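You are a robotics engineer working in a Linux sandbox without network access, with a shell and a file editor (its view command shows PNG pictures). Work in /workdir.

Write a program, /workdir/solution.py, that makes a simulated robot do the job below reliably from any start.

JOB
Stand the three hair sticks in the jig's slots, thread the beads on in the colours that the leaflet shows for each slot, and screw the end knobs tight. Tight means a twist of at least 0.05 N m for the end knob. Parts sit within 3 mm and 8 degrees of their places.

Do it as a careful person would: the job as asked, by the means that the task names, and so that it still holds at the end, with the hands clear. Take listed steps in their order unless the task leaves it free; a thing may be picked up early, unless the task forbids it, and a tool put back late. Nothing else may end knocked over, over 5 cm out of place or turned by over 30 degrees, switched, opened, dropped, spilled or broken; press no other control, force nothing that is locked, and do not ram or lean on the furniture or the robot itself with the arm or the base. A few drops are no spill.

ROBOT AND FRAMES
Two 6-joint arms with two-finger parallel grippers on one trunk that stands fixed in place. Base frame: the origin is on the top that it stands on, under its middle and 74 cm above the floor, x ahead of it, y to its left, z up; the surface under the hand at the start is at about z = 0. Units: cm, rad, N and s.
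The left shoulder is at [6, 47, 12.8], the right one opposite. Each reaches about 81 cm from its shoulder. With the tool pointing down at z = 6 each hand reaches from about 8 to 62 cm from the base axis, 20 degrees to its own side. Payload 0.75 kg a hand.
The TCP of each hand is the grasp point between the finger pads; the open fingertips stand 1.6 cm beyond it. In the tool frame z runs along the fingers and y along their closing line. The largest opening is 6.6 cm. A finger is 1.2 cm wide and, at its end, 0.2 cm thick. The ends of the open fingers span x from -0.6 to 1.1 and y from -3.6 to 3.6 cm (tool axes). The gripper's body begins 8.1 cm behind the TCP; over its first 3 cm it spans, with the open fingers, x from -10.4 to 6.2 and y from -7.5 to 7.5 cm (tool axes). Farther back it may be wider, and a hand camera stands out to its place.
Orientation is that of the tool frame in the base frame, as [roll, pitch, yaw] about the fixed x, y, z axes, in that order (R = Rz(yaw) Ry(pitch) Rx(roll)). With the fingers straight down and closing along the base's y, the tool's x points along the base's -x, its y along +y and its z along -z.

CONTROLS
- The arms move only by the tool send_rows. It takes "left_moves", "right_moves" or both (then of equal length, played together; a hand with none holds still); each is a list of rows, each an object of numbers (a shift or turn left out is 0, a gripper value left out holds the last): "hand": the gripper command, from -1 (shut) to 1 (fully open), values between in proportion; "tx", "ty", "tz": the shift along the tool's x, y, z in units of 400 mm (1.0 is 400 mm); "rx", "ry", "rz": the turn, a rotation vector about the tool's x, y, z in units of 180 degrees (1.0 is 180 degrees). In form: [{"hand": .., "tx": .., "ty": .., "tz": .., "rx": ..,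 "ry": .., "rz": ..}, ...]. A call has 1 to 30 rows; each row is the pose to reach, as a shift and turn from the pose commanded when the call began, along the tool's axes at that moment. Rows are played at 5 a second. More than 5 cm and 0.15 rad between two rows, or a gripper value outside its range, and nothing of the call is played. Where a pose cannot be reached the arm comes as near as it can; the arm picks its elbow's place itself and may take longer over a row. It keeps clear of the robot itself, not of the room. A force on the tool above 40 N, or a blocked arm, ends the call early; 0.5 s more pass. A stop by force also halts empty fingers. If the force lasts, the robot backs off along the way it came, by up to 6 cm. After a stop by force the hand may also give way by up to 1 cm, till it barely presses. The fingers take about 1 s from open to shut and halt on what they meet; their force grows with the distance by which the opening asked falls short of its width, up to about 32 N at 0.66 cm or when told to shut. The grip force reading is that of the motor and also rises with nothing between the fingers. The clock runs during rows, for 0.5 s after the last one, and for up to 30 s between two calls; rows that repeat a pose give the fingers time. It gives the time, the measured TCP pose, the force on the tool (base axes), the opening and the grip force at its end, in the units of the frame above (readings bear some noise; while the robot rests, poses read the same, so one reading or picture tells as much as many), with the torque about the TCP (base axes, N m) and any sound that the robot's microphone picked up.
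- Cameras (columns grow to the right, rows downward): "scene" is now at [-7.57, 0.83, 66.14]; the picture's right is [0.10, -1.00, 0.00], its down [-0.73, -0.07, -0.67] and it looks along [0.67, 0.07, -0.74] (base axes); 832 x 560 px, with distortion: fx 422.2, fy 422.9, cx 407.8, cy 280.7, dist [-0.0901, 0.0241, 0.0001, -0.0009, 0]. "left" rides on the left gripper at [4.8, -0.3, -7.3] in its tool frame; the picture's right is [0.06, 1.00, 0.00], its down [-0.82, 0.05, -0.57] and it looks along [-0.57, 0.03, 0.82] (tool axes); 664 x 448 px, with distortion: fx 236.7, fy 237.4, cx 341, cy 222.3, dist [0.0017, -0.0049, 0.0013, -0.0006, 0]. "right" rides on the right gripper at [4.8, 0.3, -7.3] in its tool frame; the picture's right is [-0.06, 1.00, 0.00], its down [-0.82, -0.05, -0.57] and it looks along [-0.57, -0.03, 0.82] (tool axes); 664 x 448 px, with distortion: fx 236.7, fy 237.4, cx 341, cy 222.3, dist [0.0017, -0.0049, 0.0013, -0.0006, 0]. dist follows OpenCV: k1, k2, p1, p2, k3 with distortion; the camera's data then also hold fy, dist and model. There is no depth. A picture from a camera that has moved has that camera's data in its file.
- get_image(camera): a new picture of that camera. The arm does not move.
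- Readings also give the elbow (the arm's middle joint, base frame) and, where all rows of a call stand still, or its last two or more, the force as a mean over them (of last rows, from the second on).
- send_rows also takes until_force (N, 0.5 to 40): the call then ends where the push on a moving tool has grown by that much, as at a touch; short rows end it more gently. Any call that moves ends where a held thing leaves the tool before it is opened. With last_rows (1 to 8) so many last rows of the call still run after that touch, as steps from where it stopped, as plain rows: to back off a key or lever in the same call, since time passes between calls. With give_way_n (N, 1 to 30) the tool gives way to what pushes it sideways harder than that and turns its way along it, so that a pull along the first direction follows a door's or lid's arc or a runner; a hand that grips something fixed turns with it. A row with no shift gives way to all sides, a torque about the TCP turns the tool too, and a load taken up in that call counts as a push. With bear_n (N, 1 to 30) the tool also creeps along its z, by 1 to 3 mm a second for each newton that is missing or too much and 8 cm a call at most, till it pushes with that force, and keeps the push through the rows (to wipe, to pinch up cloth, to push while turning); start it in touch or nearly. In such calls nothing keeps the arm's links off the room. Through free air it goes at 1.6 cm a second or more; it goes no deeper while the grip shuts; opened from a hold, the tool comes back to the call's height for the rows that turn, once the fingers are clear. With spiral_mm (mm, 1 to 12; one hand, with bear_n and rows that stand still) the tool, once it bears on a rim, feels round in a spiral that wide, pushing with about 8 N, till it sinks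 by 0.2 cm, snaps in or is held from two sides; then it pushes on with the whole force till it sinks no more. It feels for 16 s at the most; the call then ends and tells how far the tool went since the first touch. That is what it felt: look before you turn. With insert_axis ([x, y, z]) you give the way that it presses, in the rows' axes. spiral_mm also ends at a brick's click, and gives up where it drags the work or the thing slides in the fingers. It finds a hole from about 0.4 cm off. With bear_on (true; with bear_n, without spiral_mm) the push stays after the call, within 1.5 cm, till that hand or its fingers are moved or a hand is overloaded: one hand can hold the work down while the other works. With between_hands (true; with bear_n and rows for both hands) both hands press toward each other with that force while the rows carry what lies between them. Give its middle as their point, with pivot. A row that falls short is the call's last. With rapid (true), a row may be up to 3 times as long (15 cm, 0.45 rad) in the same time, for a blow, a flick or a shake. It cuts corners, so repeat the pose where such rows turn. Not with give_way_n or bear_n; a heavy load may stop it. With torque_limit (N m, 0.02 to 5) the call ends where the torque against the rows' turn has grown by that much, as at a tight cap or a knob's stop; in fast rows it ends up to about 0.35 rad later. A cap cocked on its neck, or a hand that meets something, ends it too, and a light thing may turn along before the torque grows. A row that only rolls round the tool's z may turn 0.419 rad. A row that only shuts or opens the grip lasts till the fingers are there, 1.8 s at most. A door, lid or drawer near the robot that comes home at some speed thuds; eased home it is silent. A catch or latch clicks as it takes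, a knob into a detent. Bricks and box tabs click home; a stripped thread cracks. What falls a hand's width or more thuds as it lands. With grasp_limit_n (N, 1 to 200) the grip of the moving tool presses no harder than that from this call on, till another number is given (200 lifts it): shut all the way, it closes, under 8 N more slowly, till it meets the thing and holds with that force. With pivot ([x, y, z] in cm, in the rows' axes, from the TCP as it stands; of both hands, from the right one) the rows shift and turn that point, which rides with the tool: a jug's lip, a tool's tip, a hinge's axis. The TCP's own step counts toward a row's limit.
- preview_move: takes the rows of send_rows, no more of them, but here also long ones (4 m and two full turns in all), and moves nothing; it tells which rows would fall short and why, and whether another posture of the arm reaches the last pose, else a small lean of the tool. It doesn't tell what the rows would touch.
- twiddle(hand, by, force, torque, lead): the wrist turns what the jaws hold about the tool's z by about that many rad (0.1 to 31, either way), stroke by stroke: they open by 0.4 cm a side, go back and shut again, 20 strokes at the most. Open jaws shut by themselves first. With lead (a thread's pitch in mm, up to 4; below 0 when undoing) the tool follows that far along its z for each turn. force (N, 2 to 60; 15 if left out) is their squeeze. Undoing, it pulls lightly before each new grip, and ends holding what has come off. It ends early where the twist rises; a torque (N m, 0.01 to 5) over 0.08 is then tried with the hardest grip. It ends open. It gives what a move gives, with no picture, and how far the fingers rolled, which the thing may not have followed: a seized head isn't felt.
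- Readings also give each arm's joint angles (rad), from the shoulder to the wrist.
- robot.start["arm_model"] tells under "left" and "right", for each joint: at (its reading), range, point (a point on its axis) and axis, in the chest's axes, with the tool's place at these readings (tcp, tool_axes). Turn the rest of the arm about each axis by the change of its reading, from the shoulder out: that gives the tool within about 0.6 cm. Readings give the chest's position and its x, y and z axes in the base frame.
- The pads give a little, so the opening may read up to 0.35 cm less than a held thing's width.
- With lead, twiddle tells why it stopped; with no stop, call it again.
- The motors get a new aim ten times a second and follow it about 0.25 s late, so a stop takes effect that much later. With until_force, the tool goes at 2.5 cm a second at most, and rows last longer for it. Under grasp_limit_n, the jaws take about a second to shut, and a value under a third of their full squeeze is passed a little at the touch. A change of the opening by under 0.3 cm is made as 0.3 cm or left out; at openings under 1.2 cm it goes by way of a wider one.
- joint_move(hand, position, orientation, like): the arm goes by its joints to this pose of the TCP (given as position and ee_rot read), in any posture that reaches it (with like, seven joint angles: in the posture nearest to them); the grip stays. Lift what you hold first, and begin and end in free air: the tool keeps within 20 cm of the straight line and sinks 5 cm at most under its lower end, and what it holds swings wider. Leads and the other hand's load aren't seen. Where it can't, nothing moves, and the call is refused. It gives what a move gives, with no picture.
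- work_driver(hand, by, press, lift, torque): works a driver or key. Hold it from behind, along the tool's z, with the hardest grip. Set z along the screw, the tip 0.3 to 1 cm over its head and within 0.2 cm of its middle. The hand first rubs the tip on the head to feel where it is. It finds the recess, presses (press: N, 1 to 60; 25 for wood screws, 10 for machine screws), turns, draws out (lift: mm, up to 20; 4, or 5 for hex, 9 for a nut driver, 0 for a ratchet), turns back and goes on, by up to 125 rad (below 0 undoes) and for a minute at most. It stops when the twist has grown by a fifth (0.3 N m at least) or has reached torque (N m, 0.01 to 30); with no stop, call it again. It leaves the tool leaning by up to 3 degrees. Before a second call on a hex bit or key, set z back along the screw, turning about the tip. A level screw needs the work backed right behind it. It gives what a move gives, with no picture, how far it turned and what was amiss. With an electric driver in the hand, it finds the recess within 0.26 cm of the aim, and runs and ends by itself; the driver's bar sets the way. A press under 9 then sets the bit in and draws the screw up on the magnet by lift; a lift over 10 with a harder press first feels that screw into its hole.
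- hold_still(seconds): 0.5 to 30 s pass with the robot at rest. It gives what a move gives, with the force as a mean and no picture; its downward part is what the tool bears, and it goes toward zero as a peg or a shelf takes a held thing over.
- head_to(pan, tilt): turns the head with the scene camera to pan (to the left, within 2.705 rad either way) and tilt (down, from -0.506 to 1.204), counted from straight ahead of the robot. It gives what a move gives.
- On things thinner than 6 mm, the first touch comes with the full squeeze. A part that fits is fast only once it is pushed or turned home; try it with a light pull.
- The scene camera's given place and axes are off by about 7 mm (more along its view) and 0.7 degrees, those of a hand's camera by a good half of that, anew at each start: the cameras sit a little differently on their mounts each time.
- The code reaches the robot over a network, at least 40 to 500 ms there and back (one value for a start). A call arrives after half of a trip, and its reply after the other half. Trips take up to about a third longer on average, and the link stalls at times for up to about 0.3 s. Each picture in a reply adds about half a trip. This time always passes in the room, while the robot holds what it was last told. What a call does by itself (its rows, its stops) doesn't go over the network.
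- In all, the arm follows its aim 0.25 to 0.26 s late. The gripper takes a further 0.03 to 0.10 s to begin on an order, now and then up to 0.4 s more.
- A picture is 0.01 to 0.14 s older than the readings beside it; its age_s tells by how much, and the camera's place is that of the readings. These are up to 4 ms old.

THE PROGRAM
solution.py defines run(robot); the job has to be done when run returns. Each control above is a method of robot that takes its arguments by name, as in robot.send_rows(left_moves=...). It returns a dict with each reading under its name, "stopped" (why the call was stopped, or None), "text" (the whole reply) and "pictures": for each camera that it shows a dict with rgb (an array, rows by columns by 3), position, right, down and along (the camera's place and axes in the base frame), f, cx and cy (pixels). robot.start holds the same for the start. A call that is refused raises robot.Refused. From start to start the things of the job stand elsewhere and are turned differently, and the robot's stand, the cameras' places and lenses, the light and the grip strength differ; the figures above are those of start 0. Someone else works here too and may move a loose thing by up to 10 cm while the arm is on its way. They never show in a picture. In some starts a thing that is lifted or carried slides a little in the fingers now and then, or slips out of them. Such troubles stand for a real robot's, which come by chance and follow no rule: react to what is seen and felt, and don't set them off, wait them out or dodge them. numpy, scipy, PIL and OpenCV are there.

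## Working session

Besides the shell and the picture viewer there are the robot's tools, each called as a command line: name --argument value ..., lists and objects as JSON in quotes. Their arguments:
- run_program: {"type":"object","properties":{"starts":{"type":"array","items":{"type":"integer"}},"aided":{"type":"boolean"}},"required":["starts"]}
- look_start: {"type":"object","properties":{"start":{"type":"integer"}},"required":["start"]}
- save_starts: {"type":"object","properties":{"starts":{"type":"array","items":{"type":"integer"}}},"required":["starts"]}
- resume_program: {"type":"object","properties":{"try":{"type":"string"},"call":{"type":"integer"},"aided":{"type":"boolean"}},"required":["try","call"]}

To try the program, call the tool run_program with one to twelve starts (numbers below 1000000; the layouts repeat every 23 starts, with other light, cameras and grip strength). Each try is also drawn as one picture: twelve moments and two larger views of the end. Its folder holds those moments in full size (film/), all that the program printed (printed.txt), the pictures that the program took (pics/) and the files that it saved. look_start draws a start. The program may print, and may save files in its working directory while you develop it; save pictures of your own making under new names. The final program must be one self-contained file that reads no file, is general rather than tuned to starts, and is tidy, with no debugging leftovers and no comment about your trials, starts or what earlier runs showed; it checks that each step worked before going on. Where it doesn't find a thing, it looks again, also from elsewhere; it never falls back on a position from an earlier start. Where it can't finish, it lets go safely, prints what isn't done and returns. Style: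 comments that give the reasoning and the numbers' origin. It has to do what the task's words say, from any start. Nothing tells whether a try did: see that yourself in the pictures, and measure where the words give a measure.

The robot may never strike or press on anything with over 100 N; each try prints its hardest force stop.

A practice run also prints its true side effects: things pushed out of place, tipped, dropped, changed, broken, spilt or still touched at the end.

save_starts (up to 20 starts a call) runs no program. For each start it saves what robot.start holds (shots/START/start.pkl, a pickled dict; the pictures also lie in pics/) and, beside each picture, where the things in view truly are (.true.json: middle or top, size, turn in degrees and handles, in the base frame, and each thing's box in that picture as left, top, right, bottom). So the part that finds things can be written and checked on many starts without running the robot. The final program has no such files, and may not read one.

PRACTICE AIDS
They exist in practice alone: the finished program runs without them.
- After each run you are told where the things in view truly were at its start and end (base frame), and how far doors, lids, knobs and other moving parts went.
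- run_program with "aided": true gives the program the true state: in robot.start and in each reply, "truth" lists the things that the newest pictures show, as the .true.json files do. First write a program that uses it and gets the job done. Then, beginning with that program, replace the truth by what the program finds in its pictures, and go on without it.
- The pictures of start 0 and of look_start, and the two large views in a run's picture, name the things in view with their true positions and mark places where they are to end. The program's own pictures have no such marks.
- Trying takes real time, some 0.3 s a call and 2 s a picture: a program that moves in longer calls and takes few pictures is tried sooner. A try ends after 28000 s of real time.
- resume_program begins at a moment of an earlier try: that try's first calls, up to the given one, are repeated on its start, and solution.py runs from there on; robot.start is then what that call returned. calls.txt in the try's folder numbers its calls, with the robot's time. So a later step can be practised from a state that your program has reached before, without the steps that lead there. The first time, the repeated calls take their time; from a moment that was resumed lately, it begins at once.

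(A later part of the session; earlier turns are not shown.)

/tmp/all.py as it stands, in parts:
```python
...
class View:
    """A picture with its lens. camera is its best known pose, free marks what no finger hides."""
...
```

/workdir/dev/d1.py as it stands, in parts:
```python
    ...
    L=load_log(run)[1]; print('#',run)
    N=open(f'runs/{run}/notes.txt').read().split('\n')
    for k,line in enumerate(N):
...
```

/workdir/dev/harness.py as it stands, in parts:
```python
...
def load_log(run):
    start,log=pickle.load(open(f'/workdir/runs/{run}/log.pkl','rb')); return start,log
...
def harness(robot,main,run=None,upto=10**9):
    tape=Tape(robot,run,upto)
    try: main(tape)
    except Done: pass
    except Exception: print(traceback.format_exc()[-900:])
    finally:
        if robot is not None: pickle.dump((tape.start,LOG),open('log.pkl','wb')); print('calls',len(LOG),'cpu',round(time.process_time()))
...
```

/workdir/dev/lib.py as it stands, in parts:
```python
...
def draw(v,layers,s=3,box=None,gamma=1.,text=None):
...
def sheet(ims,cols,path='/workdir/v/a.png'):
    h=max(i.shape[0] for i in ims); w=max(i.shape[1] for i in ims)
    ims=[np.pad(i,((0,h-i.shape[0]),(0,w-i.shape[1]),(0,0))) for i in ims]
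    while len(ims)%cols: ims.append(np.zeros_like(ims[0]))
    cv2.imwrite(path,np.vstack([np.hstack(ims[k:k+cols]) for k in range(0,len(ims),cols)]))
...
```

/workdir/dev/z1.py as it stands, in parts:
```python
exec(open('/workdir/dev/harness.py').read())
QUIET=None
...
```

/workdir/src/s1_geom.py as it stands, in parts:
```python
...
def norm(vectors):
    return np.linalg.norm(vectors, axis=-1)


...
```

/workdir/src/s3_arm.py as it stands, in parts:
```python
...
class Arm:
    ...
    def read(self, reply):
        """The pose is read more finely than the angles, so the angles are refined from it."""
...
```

```bash
cd /workdir; cat > dev/d3.py <<'EOF'
exec(open('/workdir/dev/harness.py').read())
import re
for run in sys.argv[1:]:
    L=load_log(run)[1]; print('#',run)
    N=open(f'runs/{run}/notes.txt').read().split('\n')
    for k,line in enumerate(N):
        m=re.match(r'(\d+)\| DROP (\w+) (\[.*\])',line)
        if not m: continue
        i=int(m[1]); kind=m[2]
        def of(i):
            for j in range(i,len(L)):
                if L[j][2].get('truth'): return [(tuple(t['centre']),t['tilt']) for t in L[j][2]['truth'] if kind in t['name']]
            return []
        a=of(i-8); b=of(i+8)
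        nxt=next((l for l in N[k:] if '| GOT' in l or '| LOST' in l),'END|')
        print(i,kind,m[3],'->',[x for x in b if all(norm(np.subtract(x[0],y[0]))>.3 for y in a)],nxt[:40])
EOF
python dev/d3.py 030_start2 030_start3 030_start5 030_start10
```

```text
# 030_start2
239 knob [33.81 24.33 21.56] -> [((21.8, 24.6, 0.7), 90)] 513| LOST four tries
528 blue [31.78 24.15 21.32] -> [((35.3, 24.0, 2.0), 90)] 572| GOT blue
576 blue [22.56  9.81 16.06] -> [((32.9, 17.7, 0.6), 0)] 623| GOT blue
662 knob [21.9  25.92 10.86] -> [] 740| GOT knob
743 knob [32.29  7.3  21.35] -> [] 759| GOT knob
793 green [24.55 18.84 15.54] -> [((-0.3, 13.4, 0.6), 180)] 809| GOT green
812 green [25.04  7.21  6.51] -> [((25.7, 9.4, 0.6), 180)] 825| GOT green
845 knob [23.04 26.56 18.66] -> [] 858| GOT knob
861 knob [22.53 20.7   6.65] -> [] 909| GOT knob
929 pink [31.45  9.79 21.68] -> [] 958| GOT pink
961 pink [24.94 23.98 10.59] -> [] 974| GOT pink
994 knob [31.26 12.4  21.79] -> [] 1006| GOT knob
1009 knob [31.92 11.15 21.67] -> [] 1083| LOST no knob part could be taken
1099 white [34.05 12.9  21.33] -> [] 1113| GOT white
1116 white [21.74 25.66 19.46] -> [] 1145| GOT white
1165 yellow [31.89  9.57 21.64] -> [] 1234| LOST no yellow part could be taken
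1267 knob [33.11 18.91 21.68] -> [] 1309| GOT knob
1312 knob [32.59 19.35 21.62] -> [] 1387| LOST no knob part could be taken
# 030_start3
241 knob [30.91 24.78 21.8 ] -> [] 354| LOST no knob part could be taken
367 blue [32.02 26.27 22.04] -> [((28.2, 27.8, 0.6), 180), ((23.5, 25.6, 0.6), 0)] 379| GOT blue
382 blue [22.95 10.53 11.75] -> [((12.5, 9.6, 0.8), 90)] 392| GOT blue
429 knob [33.49 22.19 21.71] -> [] 458| GOT knob
461 knob [34.47 12.4  21.39] -> [] 506| GOT knob
524 green [23.73 14.89 18.37] -> [] 553| GOT green
556 green [22.6   9.91 17.93] -> [] 626| GOT green
644 knob [23.97 25.25 13.75] -> [] 707| GOT knob
710 knob [32.06 25.25 21.72] -> [] 756| GOT knob
774 pink [31.29 24.27 21.63] -> [] 929| LOST no pink part could be taken
942 knob [25.15 24.08 17.46] -> [] 1065| LOST no knob part could be taken
1079 white [34.79 25.84 21.65] -> [] 1129| GOT white
1132 white [34.08 13.61 21.38] -> [] 1172| GOT white
1192 yellow [31.72 24.46 21.85] -> [] 1204| GOT yellow
1207 yellow [33.13 13.01 21.33] -> [] 1221| GOT yellow
1270 knob [31.14 12.47 21.29] -> [] 1299| GOT knob
1302 knob [33.47 23.51 21.63] -> [] 1314| GOT knob
# 030_start5
258 knob [29.55 19.36 21.61] -> [] 270| GOT knob
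273 knob [19.88 22.64 19.89] -> [((1.5, 24.5, 0.7), 90)] 451| GOT knob
471 blue [28.48  7.45 21.59] -> [((4.1, -6.3, 0.8), 90)] 483| GOT blue
486 blue [27.78 18.79 21.2 ] -> [((7.2, 33.7, 0.6), 0)] 515| GOT blue
535 knob [28.43 26.42 21.73] -> [] 577| GOT knob
580 knob [19.43 12.73  7.16] -> [] 593| GOT knob
611 green [17.25 20.76  9.68] -> [((26.5, 20.2, 0.6), 0)] 640| GOT green
643 green [17.56 10.42 16.42] -> [((25.3, 7.4, 0.7), 90)] 671| GOT green
689 knob [27.06  8.43 21.28] -> [] 738| GOT knob
741 knob [28.79 21.25 21.67] -> [] 768| GOT knob
786 pink [27.1  21.71 21.82] -> [] 851| LOST no pink part could be taken
865 knob [27.33  7.44 21.3 ] -> [((23.3, 28.7, 0.7), 90)] 1003| GOT knob
1006 knob [27.29 15.39 21.63] -> [((23.8, 7.4, 0.7), 90)] 1079| GOT knob
1099 white [30.   24.24 21.79] -> [((39.8, 28.5, 0.8), 90)] 1141| GOT white
1144 white [26.07  7.7  21.35] -> [((26.7, 11.9, 0.8), 90)] 1174| LOST there is no free spot to set 
1206 yellow [26.09 20.92 21.32] -> [((27.0, 17.7, 0.8), 90)] 1251| GOT yellow
1254 yellow [27.34 18.51 21.63] -> [((25.8, 24.9, 0.8), 90)] 1268| LOST there is no free spot to set 
1291 knob [26.67 24.94 21.53] -> [] 1318| GOT knob
1321 knob [26.22 13.41 21.68] -> [((1.6, 25.6, 3.5), 178)] 1368| GOT knob
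# 030_start10
256 knob [18.58  7.96  7.55] -> [] 269| GOT knob
272 knob [26.24  9.72 21.69] -> [] 526| LOST no knob part could be taken
539 blue [16.88 13.6  11.97] -> [((17.1, 13.8, 0.6), 0)] 552| GOT blue
555 blue [27.56 19.45 21.86] -> [((18.2, 0.9, 0.6), 0), ((18.2, -7.1, 0.6), 0)] 627| LOST no blue part could be taken
888 green [29.04 11.78 21.37] -> [((10.9, 10.5, 0.7), 90)] 936| GOT green
939 green [17.38 20.93 12.93] -> [((17.5, 21.4, 0.6), 180)] 953| GOT green
1221 pink [18.68 21.9  17.47] -> [((15.4, 23.9, 0.6), 0)] 1236| GOT pink
1239 pink [17.74 16.56 15.69] -> [((14.6, 20.7, 0.8), 90)] 1287| GOT pink
1428 knob [17.27 24.71 10.23] -> [] 1441| GOT knob
1444 knob [16.98 19.34 10.02] -> [] 1474| GOT knob
1498 white [17.49 24.09 18.34] -> [((21.1, 22.2, 0.9), 64)] 1572| LOST no white part could be taken
1585 yellow [16.82 19.66 15.08] -> [((27.1, 16.2, 0.6), 0)] 1614| GOT yellow
1617 yellow [19.33 20.86 14.1 ] -> [((18.3, 21.2, 0.8), 90)] 1651| GOT yellow
1669 knob [20.18 26.2   6.31] -> [] 1699| GOT knob
1702 knob [26.2  12.63 21.51] -> [] 1949| LOST no knob part could be taken
```

```bash
cd /workdir; show(){ awk -F'|' -v a=$2 -v b=$3 '$1>=a && $1<=b' runs/$1/notes.txt | grep -v "search" | cut -c1-${4:-130}; }; show 030_start2 239 420 | head -90
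```

```text
239| DROP knob [33.81 24.33 21.56] 239
242| fetch knob knob 0.60 [21.  25.2  0.6] left [-1.05 0 0]
244|   is it knob False 0.68 36 0.72 [ 0.14 -0.05  0.01] [0. 0. 1.]
244|   is it yellow False 0.55 41 0.13 [ 0.05  0.01 -0.01] [-0.  0.  1.]
244|   is it knob True 0.77 43 0.83 [0.01 0.04 0.12] [ 0.82 -0.57  0.  ]
244|   is it yellow True 0.71 40 0.31 [0.05 0.08 0.21] [ 0.48  0.88 -0.  ]
244| way left [2.54 0.45 0] True
247| close knob 0.96 67 [-0.09  0.02  0.02]
250| grip [-0.02  0.19  0.09] 1.33 13.60
253| held 0.82 71 [0.42 0.02 1.09] [ 0.05  0.02 -0.03] [ 0.9  -0.   -0.43]
255| put [-0.02  0.01  0.06] [17.33 15.38]
257| fetch knob knob 1.00 [17.33 15.38  0.6 ] left [-1.30 0 0]
259|   is it knob False 0.49 26 0.89 [-0.41 -0.36  0.01] [ 0. -0.  1.]
259|   is it yellow False 0.40 30 0.28 [-0.22 -0.46  0.02] [-0. -0.  1.]
259|   is it knob True 0.66 37 0.61 [-0.41 -0.38  0.11] [-0.98 -0.19  0.  ]
259|   is it yellow True 0.55 32 0.39 [-0.67 -0.11  0.2 ] [0.13 0.99 0.  ]
259| way left [0.19 0.58 0] True
262| close knob 0.46 32 [0.06 0.3  0.08]
262| TROUBLE the knob part is no longer in place
263| fetch knob knob 1.00 [16.92 15.    0.71] left [-1.38 0 0]
265|   is it knob False 0.35 18 0.91 [-0.07 -0.44  0.01] [-0.  0.  1.]
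265|   is it yellow False 0.49 37 0.51 [ 0.37 -0.32  0.02] [-0.  0.  1.]
265|   is it knob True 0.95 54 0.70 [ 0.02 -0.05  0.09] [ 0.31  0.95 -0.  ]
265|   is it yellow True 0.50 28 0.39 [ 0.43 -0.57  0.22] [ 0.52  0.86 -0.  ]
265| way left [-1.88 0.58 0] True
268| close knob 0.94 67 [-0.01 -0.12  0.05]
271| grip [-0.14  0.16 -0.  ] 1.33 13.20
274| held 0.81 70 [0.56 0.02 1.11] [ 0.08  0.02 -0.01] [ 0.84 -0.   -0.55]
276| put [ 0.05  0.07 -0.09] [17.33 15.38]
278| fetch knob knob 1.00 [17.33 15.38  0.6 ] left [-1.30 0 0]
280|   is it knob False 0.52 27 0.89 [-0.45 -0.38  0.01] [-0.  0.  1.]
280|   is it yellow False 0.59 43 0.24 [ 0.15 -0.3   0.02] [-0. -0.  1.]
280|   is it knob True 0.55 30 0.93 [-0.63 -0.12  0.1 ] [ 0.82 -0.57  0.  ]
280|   is it yellow True 0.43 23 0.38 [ 0.64 -0.14  0.22] [ 1.    0.02 -0.  ]
287| fetch knob knob 0.80 [18.2 15.6  0.6] left [-2.09 0 0]
289|   is it knob False 0.28 15 0.64 [-0.54 -0.31  0.02] [0. 0. 1.]
289|   is it yellow False 0.26 20 0.45 [-0.42 -0.36  0.02] [-0.  0.  1.]
289|   is it knob True 0.48 28 0.99 [-0.62 -0.05  0.11] [-0.99  0.12  0.  ]
289|   is it yellow True 0.40 23 0.46 [-0.5  -0.29  0.22] [ 0.99  0.11 -0.  ]
289| not there knob [18.2 15.6  0.6] 0.00
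289| fetch knob yellow 0.73 [17.4 22.2  0.6] left [-2.09 0 0]
291|   is it knob False 0.15 8 0.58 [-0.45  0.12  0.  ] [-0. -0.  1.]
291|   is it yellow False 0.16 12 0.44 [-0.51 -0.2   0.02] [-0. -0.  1.]
291|   is it knob True 0.32 18 0.83 [-0.67 -0.2   0.12] [-1.   -0.05  0.  ]
291|   is it yellow True 0.32 18 0.40 [-0.59 -0.14  0.22] [-0.88  0.47 -0.  ]
291| not there yellow [17.4 22.2  0.6] 0.00
299| fetch knob knob 0.35 [ 25.2 -19.4   0.6] left [-1.57 0.58 0]
301|   is it knob False 0.38 21 0.67 [ 0.48 -0.55  0.1 ] [-0. -0.  1.]
301|   is it yellow False 0.35 25 0.50 [ 0.43 -0.65  0.09] [-0. -0.  1.]
301|   is it knob True 0.52 30 0.25 [0.02 0.03 0.09] [-1.    0.04  0.  ]
301|   is it yellow True 0.38 22 0.25 [ 0.47 -0.28  0.26] [0.9  0.44 0.  ]
301| not there knob [ 25.2 -19.4   0.6] 0.00
324| calibrated 6 6 [-1.66 -0.06 -0.08  2.17 -1.69  0.26] [-2.25  0.5  -0.01] 0.40
324| fetch knob knob 0.37 [ 25.8 -13.4   0.6] right [0.52 -0.30 0]
326|   is it knob False 0.28 15 0.01 [-0.19  0.16 -0.  ] [-0. -0.  1.]
326|   is it yellow False 0.18 14 0.11 [-0.22  0.07 -0.  ] [-0. -0.  1.]
326|   is it knob True 0.39 23 0.01 [-0.19  0.12  0.09] [ 0.48  0.87 -0.  ]
326|   is it yellow True 0.34 20 0.14 [-0.15  0.04  0.2 ] [ 1.   -0.03  0.  ]
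326| not there knob [ 25.8 -13.4   0.6] 0.00
331| fetch knob knob 0.50 [ 27.2 -13.6   0.6] left [1.05 -0.45 -0.35]
333|   is it knob False 0.18 11 0.00 [-0.19 -0.    0.01] [-0.  0.  1.]
333|   is it yellow False 0.15 13 0.02 [-0.11 -0.05  0.  ] [-0.  0.  1.]
333|   is it knob True 0.25 16 0.00 [-0.2   0.12  0.1 ] [ 0.95 -0.32  0.  ]
333|   is it yellow True 0.21 14 0.02 [-0.21 -0.2   0.21] [1.   0.09 0.  ]
333| not there knob [ 27.2 -13.6   0.6] 0.00
333| fetch knob knob 0.78 [18.2 15.6  0.6] left [-2.09 0 0]
336|   is it knob False 0.29 15 0.65 [-0.5  -0.39  0.02] [ 0. -0.  1.]
336|   is it yellow False 0.26 19 0.44 [-0.42 -0.35  0.02] [-0. -0.  1.]
336|   is it knob True 0.58 32 0.67 [-0.48 -0.44  0.12] [-0.46  0.89  0.  ]
336|   is it yellow True 0.43 24 0.60 [-0.45 -0.38  0.22] [0.87 0.49 0.  ]
336| way left [0.74 0 0] False
339| close knob 0.17 12 [0.25 0.14 0.04]
339| TROUBLE the knob part is no longer in place
343| fetch knob yellow 0.74 [21.6 -1.6  0.6] left [-1.31 0 0]
345|   is it knob False 0.44 25 0.70 [ 0.08 -0.13  0.02] [-0. -0.  1.]
345|   is it yellow False 0.90 73 0.28 [-0.02 -0.12 -0.  ] [-0.  0.  1.]
358| fetch knob knob 0.51 [ 25.8 -14.    0.6] None None
373| fetch knob knob 0.25 [ 26.6 -19.6   0.6] left [-1.31 0.58 0]
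376|   is it knob False 0.13 8 0.00 [ 0.48 -0.04  0.03] [0. 0. 1.]
376|   is it yellow False 0.20 15 0.02 [ 0.59 -0.09  0.04] [0. 0. 1.]
376|   is it knob True 0.29 17 0.00 [ 0.46 -0.1   0.13] [ 0.99  0.14 -0.  ]
376|   is it yellow True 0.23 14 0.02 [0.41 0.23 0.19] [ 1.   -0.01  0.  ]
376| not there knob [ 26.6 -19.6   0.6] 0.00
388| fetch knob knob 1.00 [17.72 15.16  0.72] left [0.74 0 0]
390|   is it knob False 0.21 12 0.60 [-0.45 -0.15 -0.02] [-0. -0.  1.]
390|   is it yellow False 0.47 38 0.19 [-0.04 -0.08  0.01] [0. 0. 1.]
390|   is it knob True 0.38 23 0.84 [-0.44 -0.26  0.08] [ 1.   -0.09 -0.  ]
390|   is it yellow True 0.36 22 0.35 [-0.46 -0.36  0.18] [ 1.   -0.08 -0.  ]
390| not there knob [17.32 14.96  0.6 ] 0.82
405| fetch knob knob 0.49 [ 27.2 -13.6   0.6] left [1.05 -0.45 -0.35]
```

```bash
cd /workdir; cat > dev/g8.py <<'EOF'
# pictures of the given calls
exec(open('/workdir/dev/harness.py').read())
ims=[]; box=eval(sys.argv[3]); s=float(sys.argv[4]); want=eval(sys.argv[2])
L=load_log(sys.argv[1])[1]
for i,(n,k,r,jpg) in enumerate(L):
    if i+1 in want:
        for c,f in jpg.items(): ims.append(draw(View(dict(r['pictures'][c],rgb=cv2.imdecode(f,1))),[],s,box,text=str(i+1)))
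sheet(ims,int(sys.argv[5]))
EOF
python dev/g8.py 030_start2 "(244,247,253,259,262,265,268,274,280,289,336,339)" "(280,130,400,260)" 2.6 6
python - <<'EOF'
exec(open('/workdir/dev/harness.py').read())
L=load_log('030_start2')[1]
for i in (244,247,253,259,262,265,268,274,280,289,336,339):
    print(i,[(t['centre'],t['yaw'],t['tilt']) for t in L[i-1][2].get('truth',[]) if 'knob' in t['name']], len(L[i-1][2].get('truth',[])))
EOF
```

```text
244 [([21.8, 24.6, 0.7], 57.0, 90)] 16
247 [([21.8, 24.6, 0.7], 57.0, 90)] 16
253 [([17.2, 12.4, 5.2], 113.0, 31)] 16
259 [([18.0, 15.3, 0.7], 166.0, 90)] 16
262 [([18.0, 15.3, 0.7], 166.0, 90)] 16
265 [([18.0, 15.3, 0.7], 166.0, 90)] 16
268 [([18.0, 15.3, 0.7], 166.0, 90)] 16
274 [([17.2, 12.6, 5.1], 120.0, 24)] 16
280 [([18.0, 14.7, 0.7], 117.0, 0)] 16
289 [([18.0, 14.7, 0.7], 117.0, 0)] 16
336 [([18.0, 14.7, 0.7], 117.0, 0)] 16
339 [([18.0, 14.7, 0.7], 117.0, 0)] 16
```

View /workdir/v/a.png

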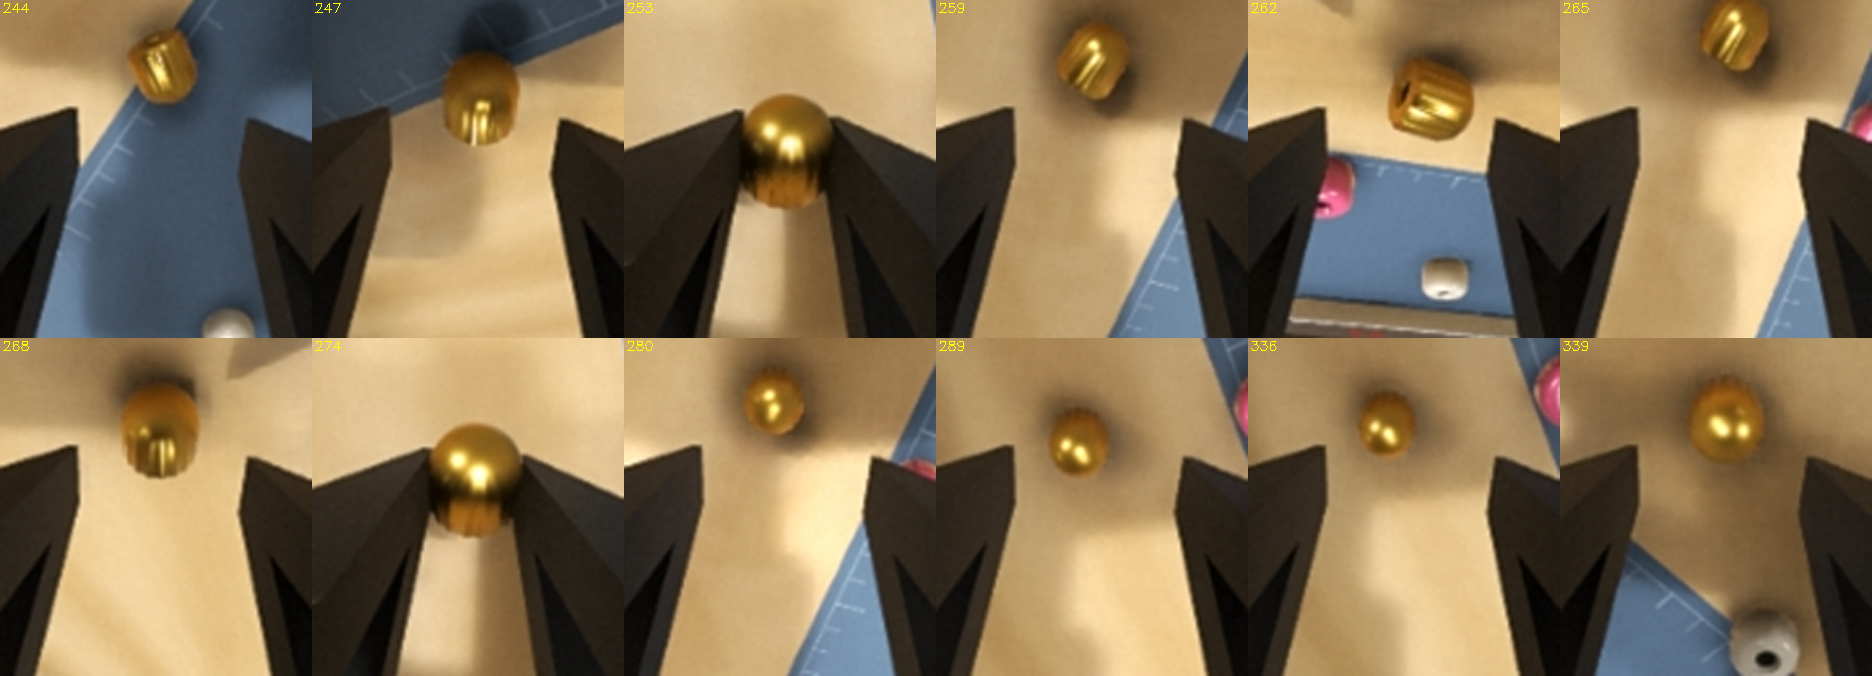

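```bash
cd /workdir; cat > dev/d4.py <<'EOF'
# for each lost drop: where the part truly was, and what the program did
exec(open('/workdir/dev/harness.py').read())
import re
for run in sys.argv[1:]:
    L=load_log(run)[1]; print('#',run)
    N=open(f'runs/{run}/notes.txt').read().split('\n')
    for k,line in enumerate(N):
        m=re.match(r'(\d+)\| DROP (\w+) (\[.*\])',line)
        if not m: continue
        i=int(m[1]); kind=m[2]
        e=next((j for j in range(k,len(N)) if '| GOT' in N[j] or '| LOST' in N[j]),len(N)-2); j=int(N[e].split('|')[0])
        if 'GOT' in N[e] and j-i<70: continue
        before={tuple(np.round(t['centre'][:2])) for r in L[max(0,i-200):i] for t in r[2].get('truth',[]) if kind in t['name']}
        seq=[]
        for n in range(i,j):
            for t in L[n][2].get('truth',[]):
                key=(tuple(t['centre']),t['tilt'])
                if kind in t['name'] and tuple(np.round(t['centre'][:2])) not in before and key not in seq and t['centre'][2]<3: seq.append(key)
        print(i,kind,N[e][:24],seq[:5])
EOF
python dev/d4.py 030_start2 030_start3 030_start5 030_start10
```

```text
# 030_start2
239 knob 513| LOST four tries [((21.6, 24.4, 0.7), 90), ((18.0, 15.9, 1.9), 89), ((18.0, 15.3, 0.7), 90), ((18.1, 15.2, 0.7), 90), ((17.7, 14.5, 1.7), 24)]
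662 knob 740| GOT knob []
1009 knob 1083| LOST no knob part  []
1165 yellow 1234| LOST no yellow par []
1312 knob 1387| LOST no knob part  []
# 030_start3
241 knob 354| LOST no knob part c []
556 green 626| GOT green []
774 pink 929| LOST no pink part c []
942 knob 1065| LOST no knob part  []
# 030_start5
273 knob 451| GOT knob []
786 pink 851| LOST no pink part c [((-15.6, 78.9, -73.2), 90), ((-17.6, 96.2, -73.2), 90), ((-17.7, 97.2, -73.2), 90), ((-18.6, 104.6, -73.2), 90)]
865 knob 1003| GOT knob [((24.4, 28.2, 0.7), 90), ((24.4, 28.3, 0.7), 90), ((22.9, 19.4, 1.7), 91), ((22.9, 19.1, 0.7), 91), ((22.9, 19.1, 0.7), 90)]
1006 knob 1079| GOT knob [((21.1, 3.0, 1.9), 91), ((21.0, 3.1, 0.7), 91), ((21.1, 2.8, 0.7), 90), ((21.1, 2.7, 0.7), 90), ((18.7, 5.8, 1.9), 88)]
1144 white 1174| LOST there is no f [((23.0, 18.9, 2.0), 90), ((23.0, 19.0, 0.8), 90), ((23.0, 18.9, 0.8), 90), ((23.1, 18.9, 0.8), 90)]
1254 yellow 1268| LOST there is no f []
# 030_start10
272 knob 526| LOST no knob part c []
555 blue 627| LOST no blue part c []
1498 white 1572| LOST no white part []
1702 knob 1949| LOST no knob part  []
```

```bash
cd /workdir; show(){ echo "## $1 $2"; awk -F'|' -v a=$2 -v b=$3 '$1>=a && $1<=b' runs/$1/notes.txt | grep -v "search\|is it\|held\|grip\|close\|put" | cut -c1-${4:-100} | head -${5:-14}; }; show 030_start2 1009 1083; show 030_start2 1165 1234; show 030_start2 1312 1387;  show 030_start3 241 354; show 030_start3 774 929;  show 030_start3 942 1065; show 030_start10 272 526; show 030_start10 555 627;  show 030_start10 1498 1572;  show 030_start10 1702 1949
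```

```text
## 030_start2 1009
1009| DROP knob [31.92 11.15 21.67] 1009
1012| fetch knob knob 0.69 [31.8 11.   0.6] None None
1016| fetch knob knob 0.72 [31.8 10.6  0.6] left [-2.88 -0.45 -0.35]
1057| fetch knob knob 0.33 [ 24.8 -12.6   0.6] right [1.83 0 -0.35]
1060| not there knob [ 24.8 -12.6   0.6] 0.00
1083| LOST no knob part could be taken
## 030_start2 1165
1165| DROP yellow [31.89  9.57 21.64] 1165
1168| fetch yellow knob 0.54 [32.   9.4  0.6] None None
1184| fetch yellow knob 0.65 [31.8  9.6  0.6] None None
1199| fetch yellow knob 0.31 [ 25.8 -13.    0.6] None None
1218| fetch yellow knob 0.26 [47.6 11.2  0.6] left [-0.79 0 0]
1220| not there knob [47.6 11.2  0.6] 0.00
1234| fetch yellow yellow 0.70 [32.   9.6  0.6] None None
1234| fetch yellow knob 0.31 [ 25.8 -13.    0.6] None None
1234| fetch yellow yellow 0.70 [32.   9.6  0.6] None None
1234| fetch yellow knob 0.31 [ 25.8 -13.    0.6] None None
1234| LOST no yellow part could be taken
## 030_start2 1312
1312| DROP knob [32.59 19.35 21.62] 1312
1319| fetch knob knob 0.52 [19.8 16.4  0.6] left [-2.36 0 0]
1321| not there knob [19.8 16.4  0.6] 0.00
1345| fetch knob knob 0.27 [20.  16.4  0.6] left [-3.14 0 0]
1348| not there knob [20.  16.4  0.6] 0.00
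1369| fetch knob knob 0.68 [19.4 16.4  0.6] left [0.52 0 0]
1371| not there knob [19.4 16.4  0.6] 0.00
1387| LOST no knob part could be taken
## 030_start3 241
241| DROP knob [30.91 24.78 21.8 ] 241
244| fetch knob knob 0.75 [14.4 22.   0.6] left [-1.31 0 0]
255| fetch knob knob 0.30 [ 27.4 -13.2   0.6] left [-0.79 0.45 0]
257| way left [-1.56 0.58 0] True
260| TROUBLE the knob part is no longer in place
261| fetch knob knob 1.00 [ 26.23 -13.43   0.67] left [-1.56 0.45 0]
263| way left [-1.16 0.45 0] False
266| TROUBLE the knob part is no longer in place
267| fetch knob knob 0.43 [ 25.4 -19.2   0.6] None None
282| fetch knob knob 1.00 [ 26.55 -13.3    0.67] left [-1.16 0.45 0]
284| not there knob [ 25.75 -13.1    0.6 ] 0.34
299| fetch knob knob 0.43 [ 25.4 -19.2   0.6] None None
332| calibrated 6 6 [ 0.32 -0.41  0.46  0.67 -0.68 -1.44] [ 0.33  0.62 -0.  ] 0.52
332| fetch knob knob 0.38 [ 27.6 -13.    0.6] right [-0.52 0.30 -0.35]
## 030_start3 774
774| DROP pink [31.29 24.27 21.63] 774
777| fetch pink pink 0.55 [15.2 40.8  0.6] None None
787| fetch pink pink 0.59 [14.6 40.8  0.6] left [0.26 -0.58 0.35]
788| TROUBLE the left arm fell short
813| fetch pink pink 0.62 [14.8 41.6  0.6] None None
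820| fetch pink pink 0.56 [15.6 40.4  0.6] left [-0.52 -0.45 -0.35]
822| way None None False
822| fetch pink pink 1.00 [15.19 40.73  0.62] None None
834| fetch pink pink 1.00 [15.19 40.73  0.62] None None
859| fetch pink pink 1.00 [15.19 40.73  0.62] None None
859| fetch pink pink 0.79 [14.8 41.   0.6] left [0.26 -0.58 0.35]
860| TROUBLE the left arm fell short
892| fetch pink pink 1.00 [15.19 40.73  0.62] None None
929| LOST no pink part could be taken
## 030_start3 942
942| DROP knob [25.15 24.08 17.46] 942
946| fetch knob knob 0.70 [18.6 22.8  0.6] left [-0.52 0 0]
948| way left [0.60 0.58 0] True
964| fetch knob knob 1.00 [19.74 17.83  0.6 ] left [-1.13 0 0]
966| way left [-0.04 0.58 0] True
973| TROUBLE the fingers missed the knob part
974| fetch knob knob 1.00 [20.22 17.49  0.56] left [-1.53 0 0]
976| way left [0.75 0.58 0] True
979| TROUBLE the knob part is no longer in place
995| fetch knob knob 1.00 [20.24 17.41  0.7 ] left [-0.82 0 0]
997| way left [0.45 0.58 0] True
1011| fetch knob knob 1.00 [19.75 15.83  0.6 ] left [-1.16 0 0]
1065| LOST no knob part could be taken
## 030_start10 272
272| DROP knob [26.24  9.72 21.69] 272
275| fetch knob knob 0.67 [25.8 10.2  0.6] left [-2.36 0 0]
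277| way left [2.85 0 0] False
290| fetch knob knob 1.00 [22.57 14.85  0.6 ] left [-1.09 0 0]
292| way left [-1.09 0.30 0] True
305| fetch knob knob 1.00 [22.57 14.85  0.6 ] left [-1.09 0 0]
307| way left [-1.11 0.30 0] True
320| fetch knob knob 1.00 [22.57 14.85  0.6 ] left [-1.09 0 0]
322| way left [-1.09 0.30 0] True
336| fetch knob knob 1.00 [22.57 14.85  0.6 ] left [-1.09 0 0]
338| way left [-1.15 0.30 0] True
351| fetch knob knob 1.00 [22.57 14.85  0.6 ] left [-1.09 0 0]
353| way left [-1.11 0.30 0] True
367| fetch knob knob 1.00 [22.57 14.85  0.6 ] left [-1.09 0 0]
## 030_start10 555
555| DROP blue [27.56 19.45 21.86] 555
558| fetch blue blue 0.78 [17.8 -7.2  0.6] left [-1.31 0 0]
560| fetch blue blue 0.76 [17.8  0.8  0.6] left [-1.31 0 0]
627| LOST no blue part could be taken
## 030_start10 1498
1498| DROP white [17.49 24.09 18.34] 1498
1510| fetch white white 0.30 [39.1  38.5   5.45] left [-0.26 0 0]
1512| not there white [39.1  38.5   5.45] 0.00
1537| fetch white white 0.31 [ 0.4 -1.   0.6] None None
1548| fetch white white 0.28 [34.1 41.3  1.6] None None
1560| fetch white white 0.27 [33.14  7.35  1.93] left [-1.83 -0.45 0]
1563| not there white [33.14  7.35  1.93] 0.00
1572| fetch white white 0.31 [ 0.4 -1.   0.6] None None
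1572| fetch white white 0.28 [34.1 41.3  1.6] None None
1572| fetch white white 0.31 [ 0.4 -1.   0.6] None None
1572| fetch white white 0.28 [34.1 41.3  1.6] None None
1572| LOST no white part could be taken
## 030_start10 1702
1702| DROP knob [26.2  12.63 21.51] 1702
1705| fetch knob knob 0.73 [18.8 10.6  0.6] left [-2.09 0 0]
1707| way left [-2.93 0.30 0] True
1720| fetch knob knob 1.00 [22.54  8.85  0.6 ] left [-1.16 0 0]
1722| way left [-1.11 0.30 0] True
1735| fetch knob knob 1.00 [22.54  8.85  0.6 ] left [-1.16 0 0]
1737| way left [-1.15 0.30 0] True
1750| fetch knob knob 1.00 [22.54  8.85  0.6 ] left [-1.16 0 0]
1752| way left [-1.15 0.30 0] True
1765| fetch knob knob 1.00 [22.54  8.85  0.6 ] left [-1.16 0 0]
1767| way left [-1.15 0.30 0] True
1781| fetch knob knob 1.00 [22.54  8.85  0.6 ] left [-1.16 0 0]
1783| way left [-1.18 0.30 0] True
1796| fetch knob knob 1.00 [22.54  8.85  0.6 ] left [-1.16 0 0]
```

```bash
cd /workdir; show(){ echo "## $1 $2"; awk -F'|' -v a=$2 -v b=$3 '$1>=a && $1<=b' runs/$1/notes.txt | grep -v "search" | cut -c1-${4:-100} | head -${5:-14}; }; show 030_start10 290 307 110 20; show 030_start10 555 565; show 030_start2 1012 1020;  show 030_start3 244 255; show 030_start3 946 979 110 36; python dev/g8.py 030_start10 "(277,280,292,295,301,307,560,562,563,1707,1710,1722)" "(260,100,420,260)" 1.9 6; cp v/a.png v/b.png;  python dev/g8.py 030_start2 "(1018,1019,1321,1348,1371)" "(200,60,480,300)" 1.3 5; cp v/a.png v/c.png; python dev/g8.py 030_start3 "(246,257,948,951,966,969,976,979,997,1013)" "(260,100,420,260)" 1.9 6; python -c "
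import cv2,numpy as np
I=[cv2.imread('/workdir/v/%s.png'%k) for k in 'bca']; w=max(i.shape[1] for i in I); cv2.imwrite('/workdir/v/a.png',np.vstack([np.pad(i,((0,0),(0,w-i.shape[1]),(0,0))) for i in I]))"
```

```text
## 030_start10 290
290| fetch knob knob 1.00 [22.57 14.85  0.6 ] left [-1.09 0 0]
292|   is it knob False 0.66 35 0.57 [0.1  0.07 0.02] [ 0. -0.  1.]
292|   is it yellow False 0.61 46 0.08 [ 0.12  0.02 -0.  ] [-0.  0.  1.]
292|   is it knob True 0.93 53 0.62 [0.11 0.04 0.13] [-0.46  0.89  0.  ]
292|   is it yellow True 0.66 37 0.12 [0.06 0.08 0.19] [0.99 0.15 0.  ]
292| way left [-1.09 0.30 0] True
295| close knob 0.95 70 [-0.01  0.01  0.11]
298| grip [-0.03 -0.52 -0.03] 1.31 13.60
301| held 0.90 78 [ 0.35 -0.    1.13] [ 0.01 -0.    0.06] [ 0.95 -0.01 -0.31]
303| put [-0.05  0.   -0.04] [22.57 14.85]
305| fetch knob knob 1.00 [22.57 14.85  0.6 ] left [-1.09 0 0]
307|   is it knob False 0.65 35 0.62 [-0.04 -0.04  0.01] [-0. -0.  1.]
307|   is it yellow False 0.58 45 0.10 [-0.02 -0.08 -0.  ] [-0. -0.  1.]
307|   is it knob True 1.00 58 0.67 [-0.04 -0.07  0.13] [-0.44  0.9   0.  ]
307|   is it yellow True 0.65 37 0.13 [-0.07 -0.02  0.21] [ 0.92  0.4  -0.  ]
307| way left [-1.11 0.30 0] True
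## 030_start10 555
555| DROP blue [27.56 19.45 21.86] 555
558| fetch blue blue 0.78 [17.8 -7.2  0.6] left [-1.31 0 0]
560|   is it white False 0.49 40 0.52 [-0.17  0.01  0.01] [-0. -0.  1.]
560|   is it white True 0.62 37 0.52 [-0.15 -0.01  0.19] [-0.89  0.46  0.  ]
560| fetch blue blue 0.76 [17.8  0.8  0.6] left [-1.31 0 0]
562|   is it white False 0.50 39 0.15 [ 0.09  0.26 -0.02] [-0.  0.  1.]
562|   is it white True 0.55 32 0.12 [0.09 0.04 0.19] [0.81 0.58 0.  ]
## 030_start2 1012
1012| fetch knob knob 0.69 [31.8 11.   0.6] None None
1016| fetch knob knob 0.72 [31.8 10.6  0.6] left [-2.88 -0.45 -0.35]
1019|   is it white False 0.37 31 0.58 [ 0.08 -0.03 -0.01] [ 0. -0.  1.]
1019|   is it white True 0.62 40 0.17 [0.07 0.03 0.21] [0.88 0.48 0.  ]
## 030_start3 244
244| fetch knob knob 0.75 [14.4 22.   0.6] left [-1.31 0 0]
246|   is it knob False 0.45 25 0.99 [ 0.31 -0.3   0.02] [ 0. -0.  1.]
246|   is it yellow False 0.46 36 0.26 [ 0.35 -0.21  0.02] [-0.  0.  1.]
246|   is it knob True 0.58 34 0.79 [ 0.42 -0.21  0.11] [-0.8  0.6  0. ]
246|   is it yellow True 0.69 41 0.33 [ 0.35 -0.25  0.2 ] [0.06 1.   0.  ]
255| fetch knob knob 0.30 [ 27.4 -13.2   0.6] left [-0.79 0.45 0]
## 030_start3 946
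946| fetch knob knob 0.70 [18.6 22.8  0.6] left [-0.52 0 0]
948|   is it knob False 0.44 24 0.89 [ 0.33 -0.45  0.03] [ 0. -0.  1.]
948|   is it yellow False 0.36 28 0.42 [ 0.26 -0.33  0.02] [-0. -0.  1.]
948|   is it knob True 0.59 34 0.90 [ 0.16 -0.27  0.1 ] [-0.83 -0.56 -0.  ]
948|   is it yellow True 0.59 34 0.42 [ 0.21 -0.44  0.21] [0.43 0.9  0.  ]
948| way left [0.60 0.58 0] True
951| close knob 0.70 52 [-0.31  0.27  0.04]
954| grip [ 0.04 -0.1  -0.04] 1.32 14.20
957| held 0.75 65 [0.43 0.02 1.09] [ 0.04  0.02 -0.07] [ 0.86 -0.   -0.52]
962| put [ 0.02  0.08 -0.16] [19.74 17.83]
964| fetch knob knob 1.00 [19.74 17.83  0.6 ] left [-1.13 0 0]
966|   is it knob False 0.49 26 0.98 [ 0.48  0.12 -0.  ] [-0.  0.  1.]
966|   is it yellow False 0.36 27 0.58 [0.69 0.02 0.02] [0. 0. 1.]
966|   is it knob True 0.67 37 0.91 [ 0.45 -0.04  0.1 ] [-1.    0.04  0.  ]
966|   is it yellow True 0.58 33 0.52 [0.63 0.14 0.2 ] [-0.47  0.88  0.  ]
966| way left [-0.04 0.58 0] True
969| close knob 0.56 40 [-0.17  0.1  -0.14]
972| grip [-0.06  0.05  0.06] 1.60 12.90
973| TROUBLE the fingers missed the knob part
974| fetch knob knob 1.00 [20.22 17.49  0.56] left [-1.53 0 0]
976|   is it knob False 0.58 32 0.92 [ 0.48 -0.03  0.01] [0. 0. 1.]
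976|   is it yellow False 0.43 33 0.51 [ 0.34 -0.37  0.01] [ 0. -0.  1.]
976|   is it knob True 0.71 41 0.68 [ 0.22 -0.08  0.1 ] [-0.73 -0.68 -0.  ]
976|   is it yellow True 0.66 38 0.27 [ 0.07 -0.05  0.19] [-0.86  0.5  -0.  ]
976| way left [0.75 0.58 0] True
979| close knob 0.42 31 [-0.18  0.01 -0.11]
979| TROUBLE the knob part is no longer in place
```

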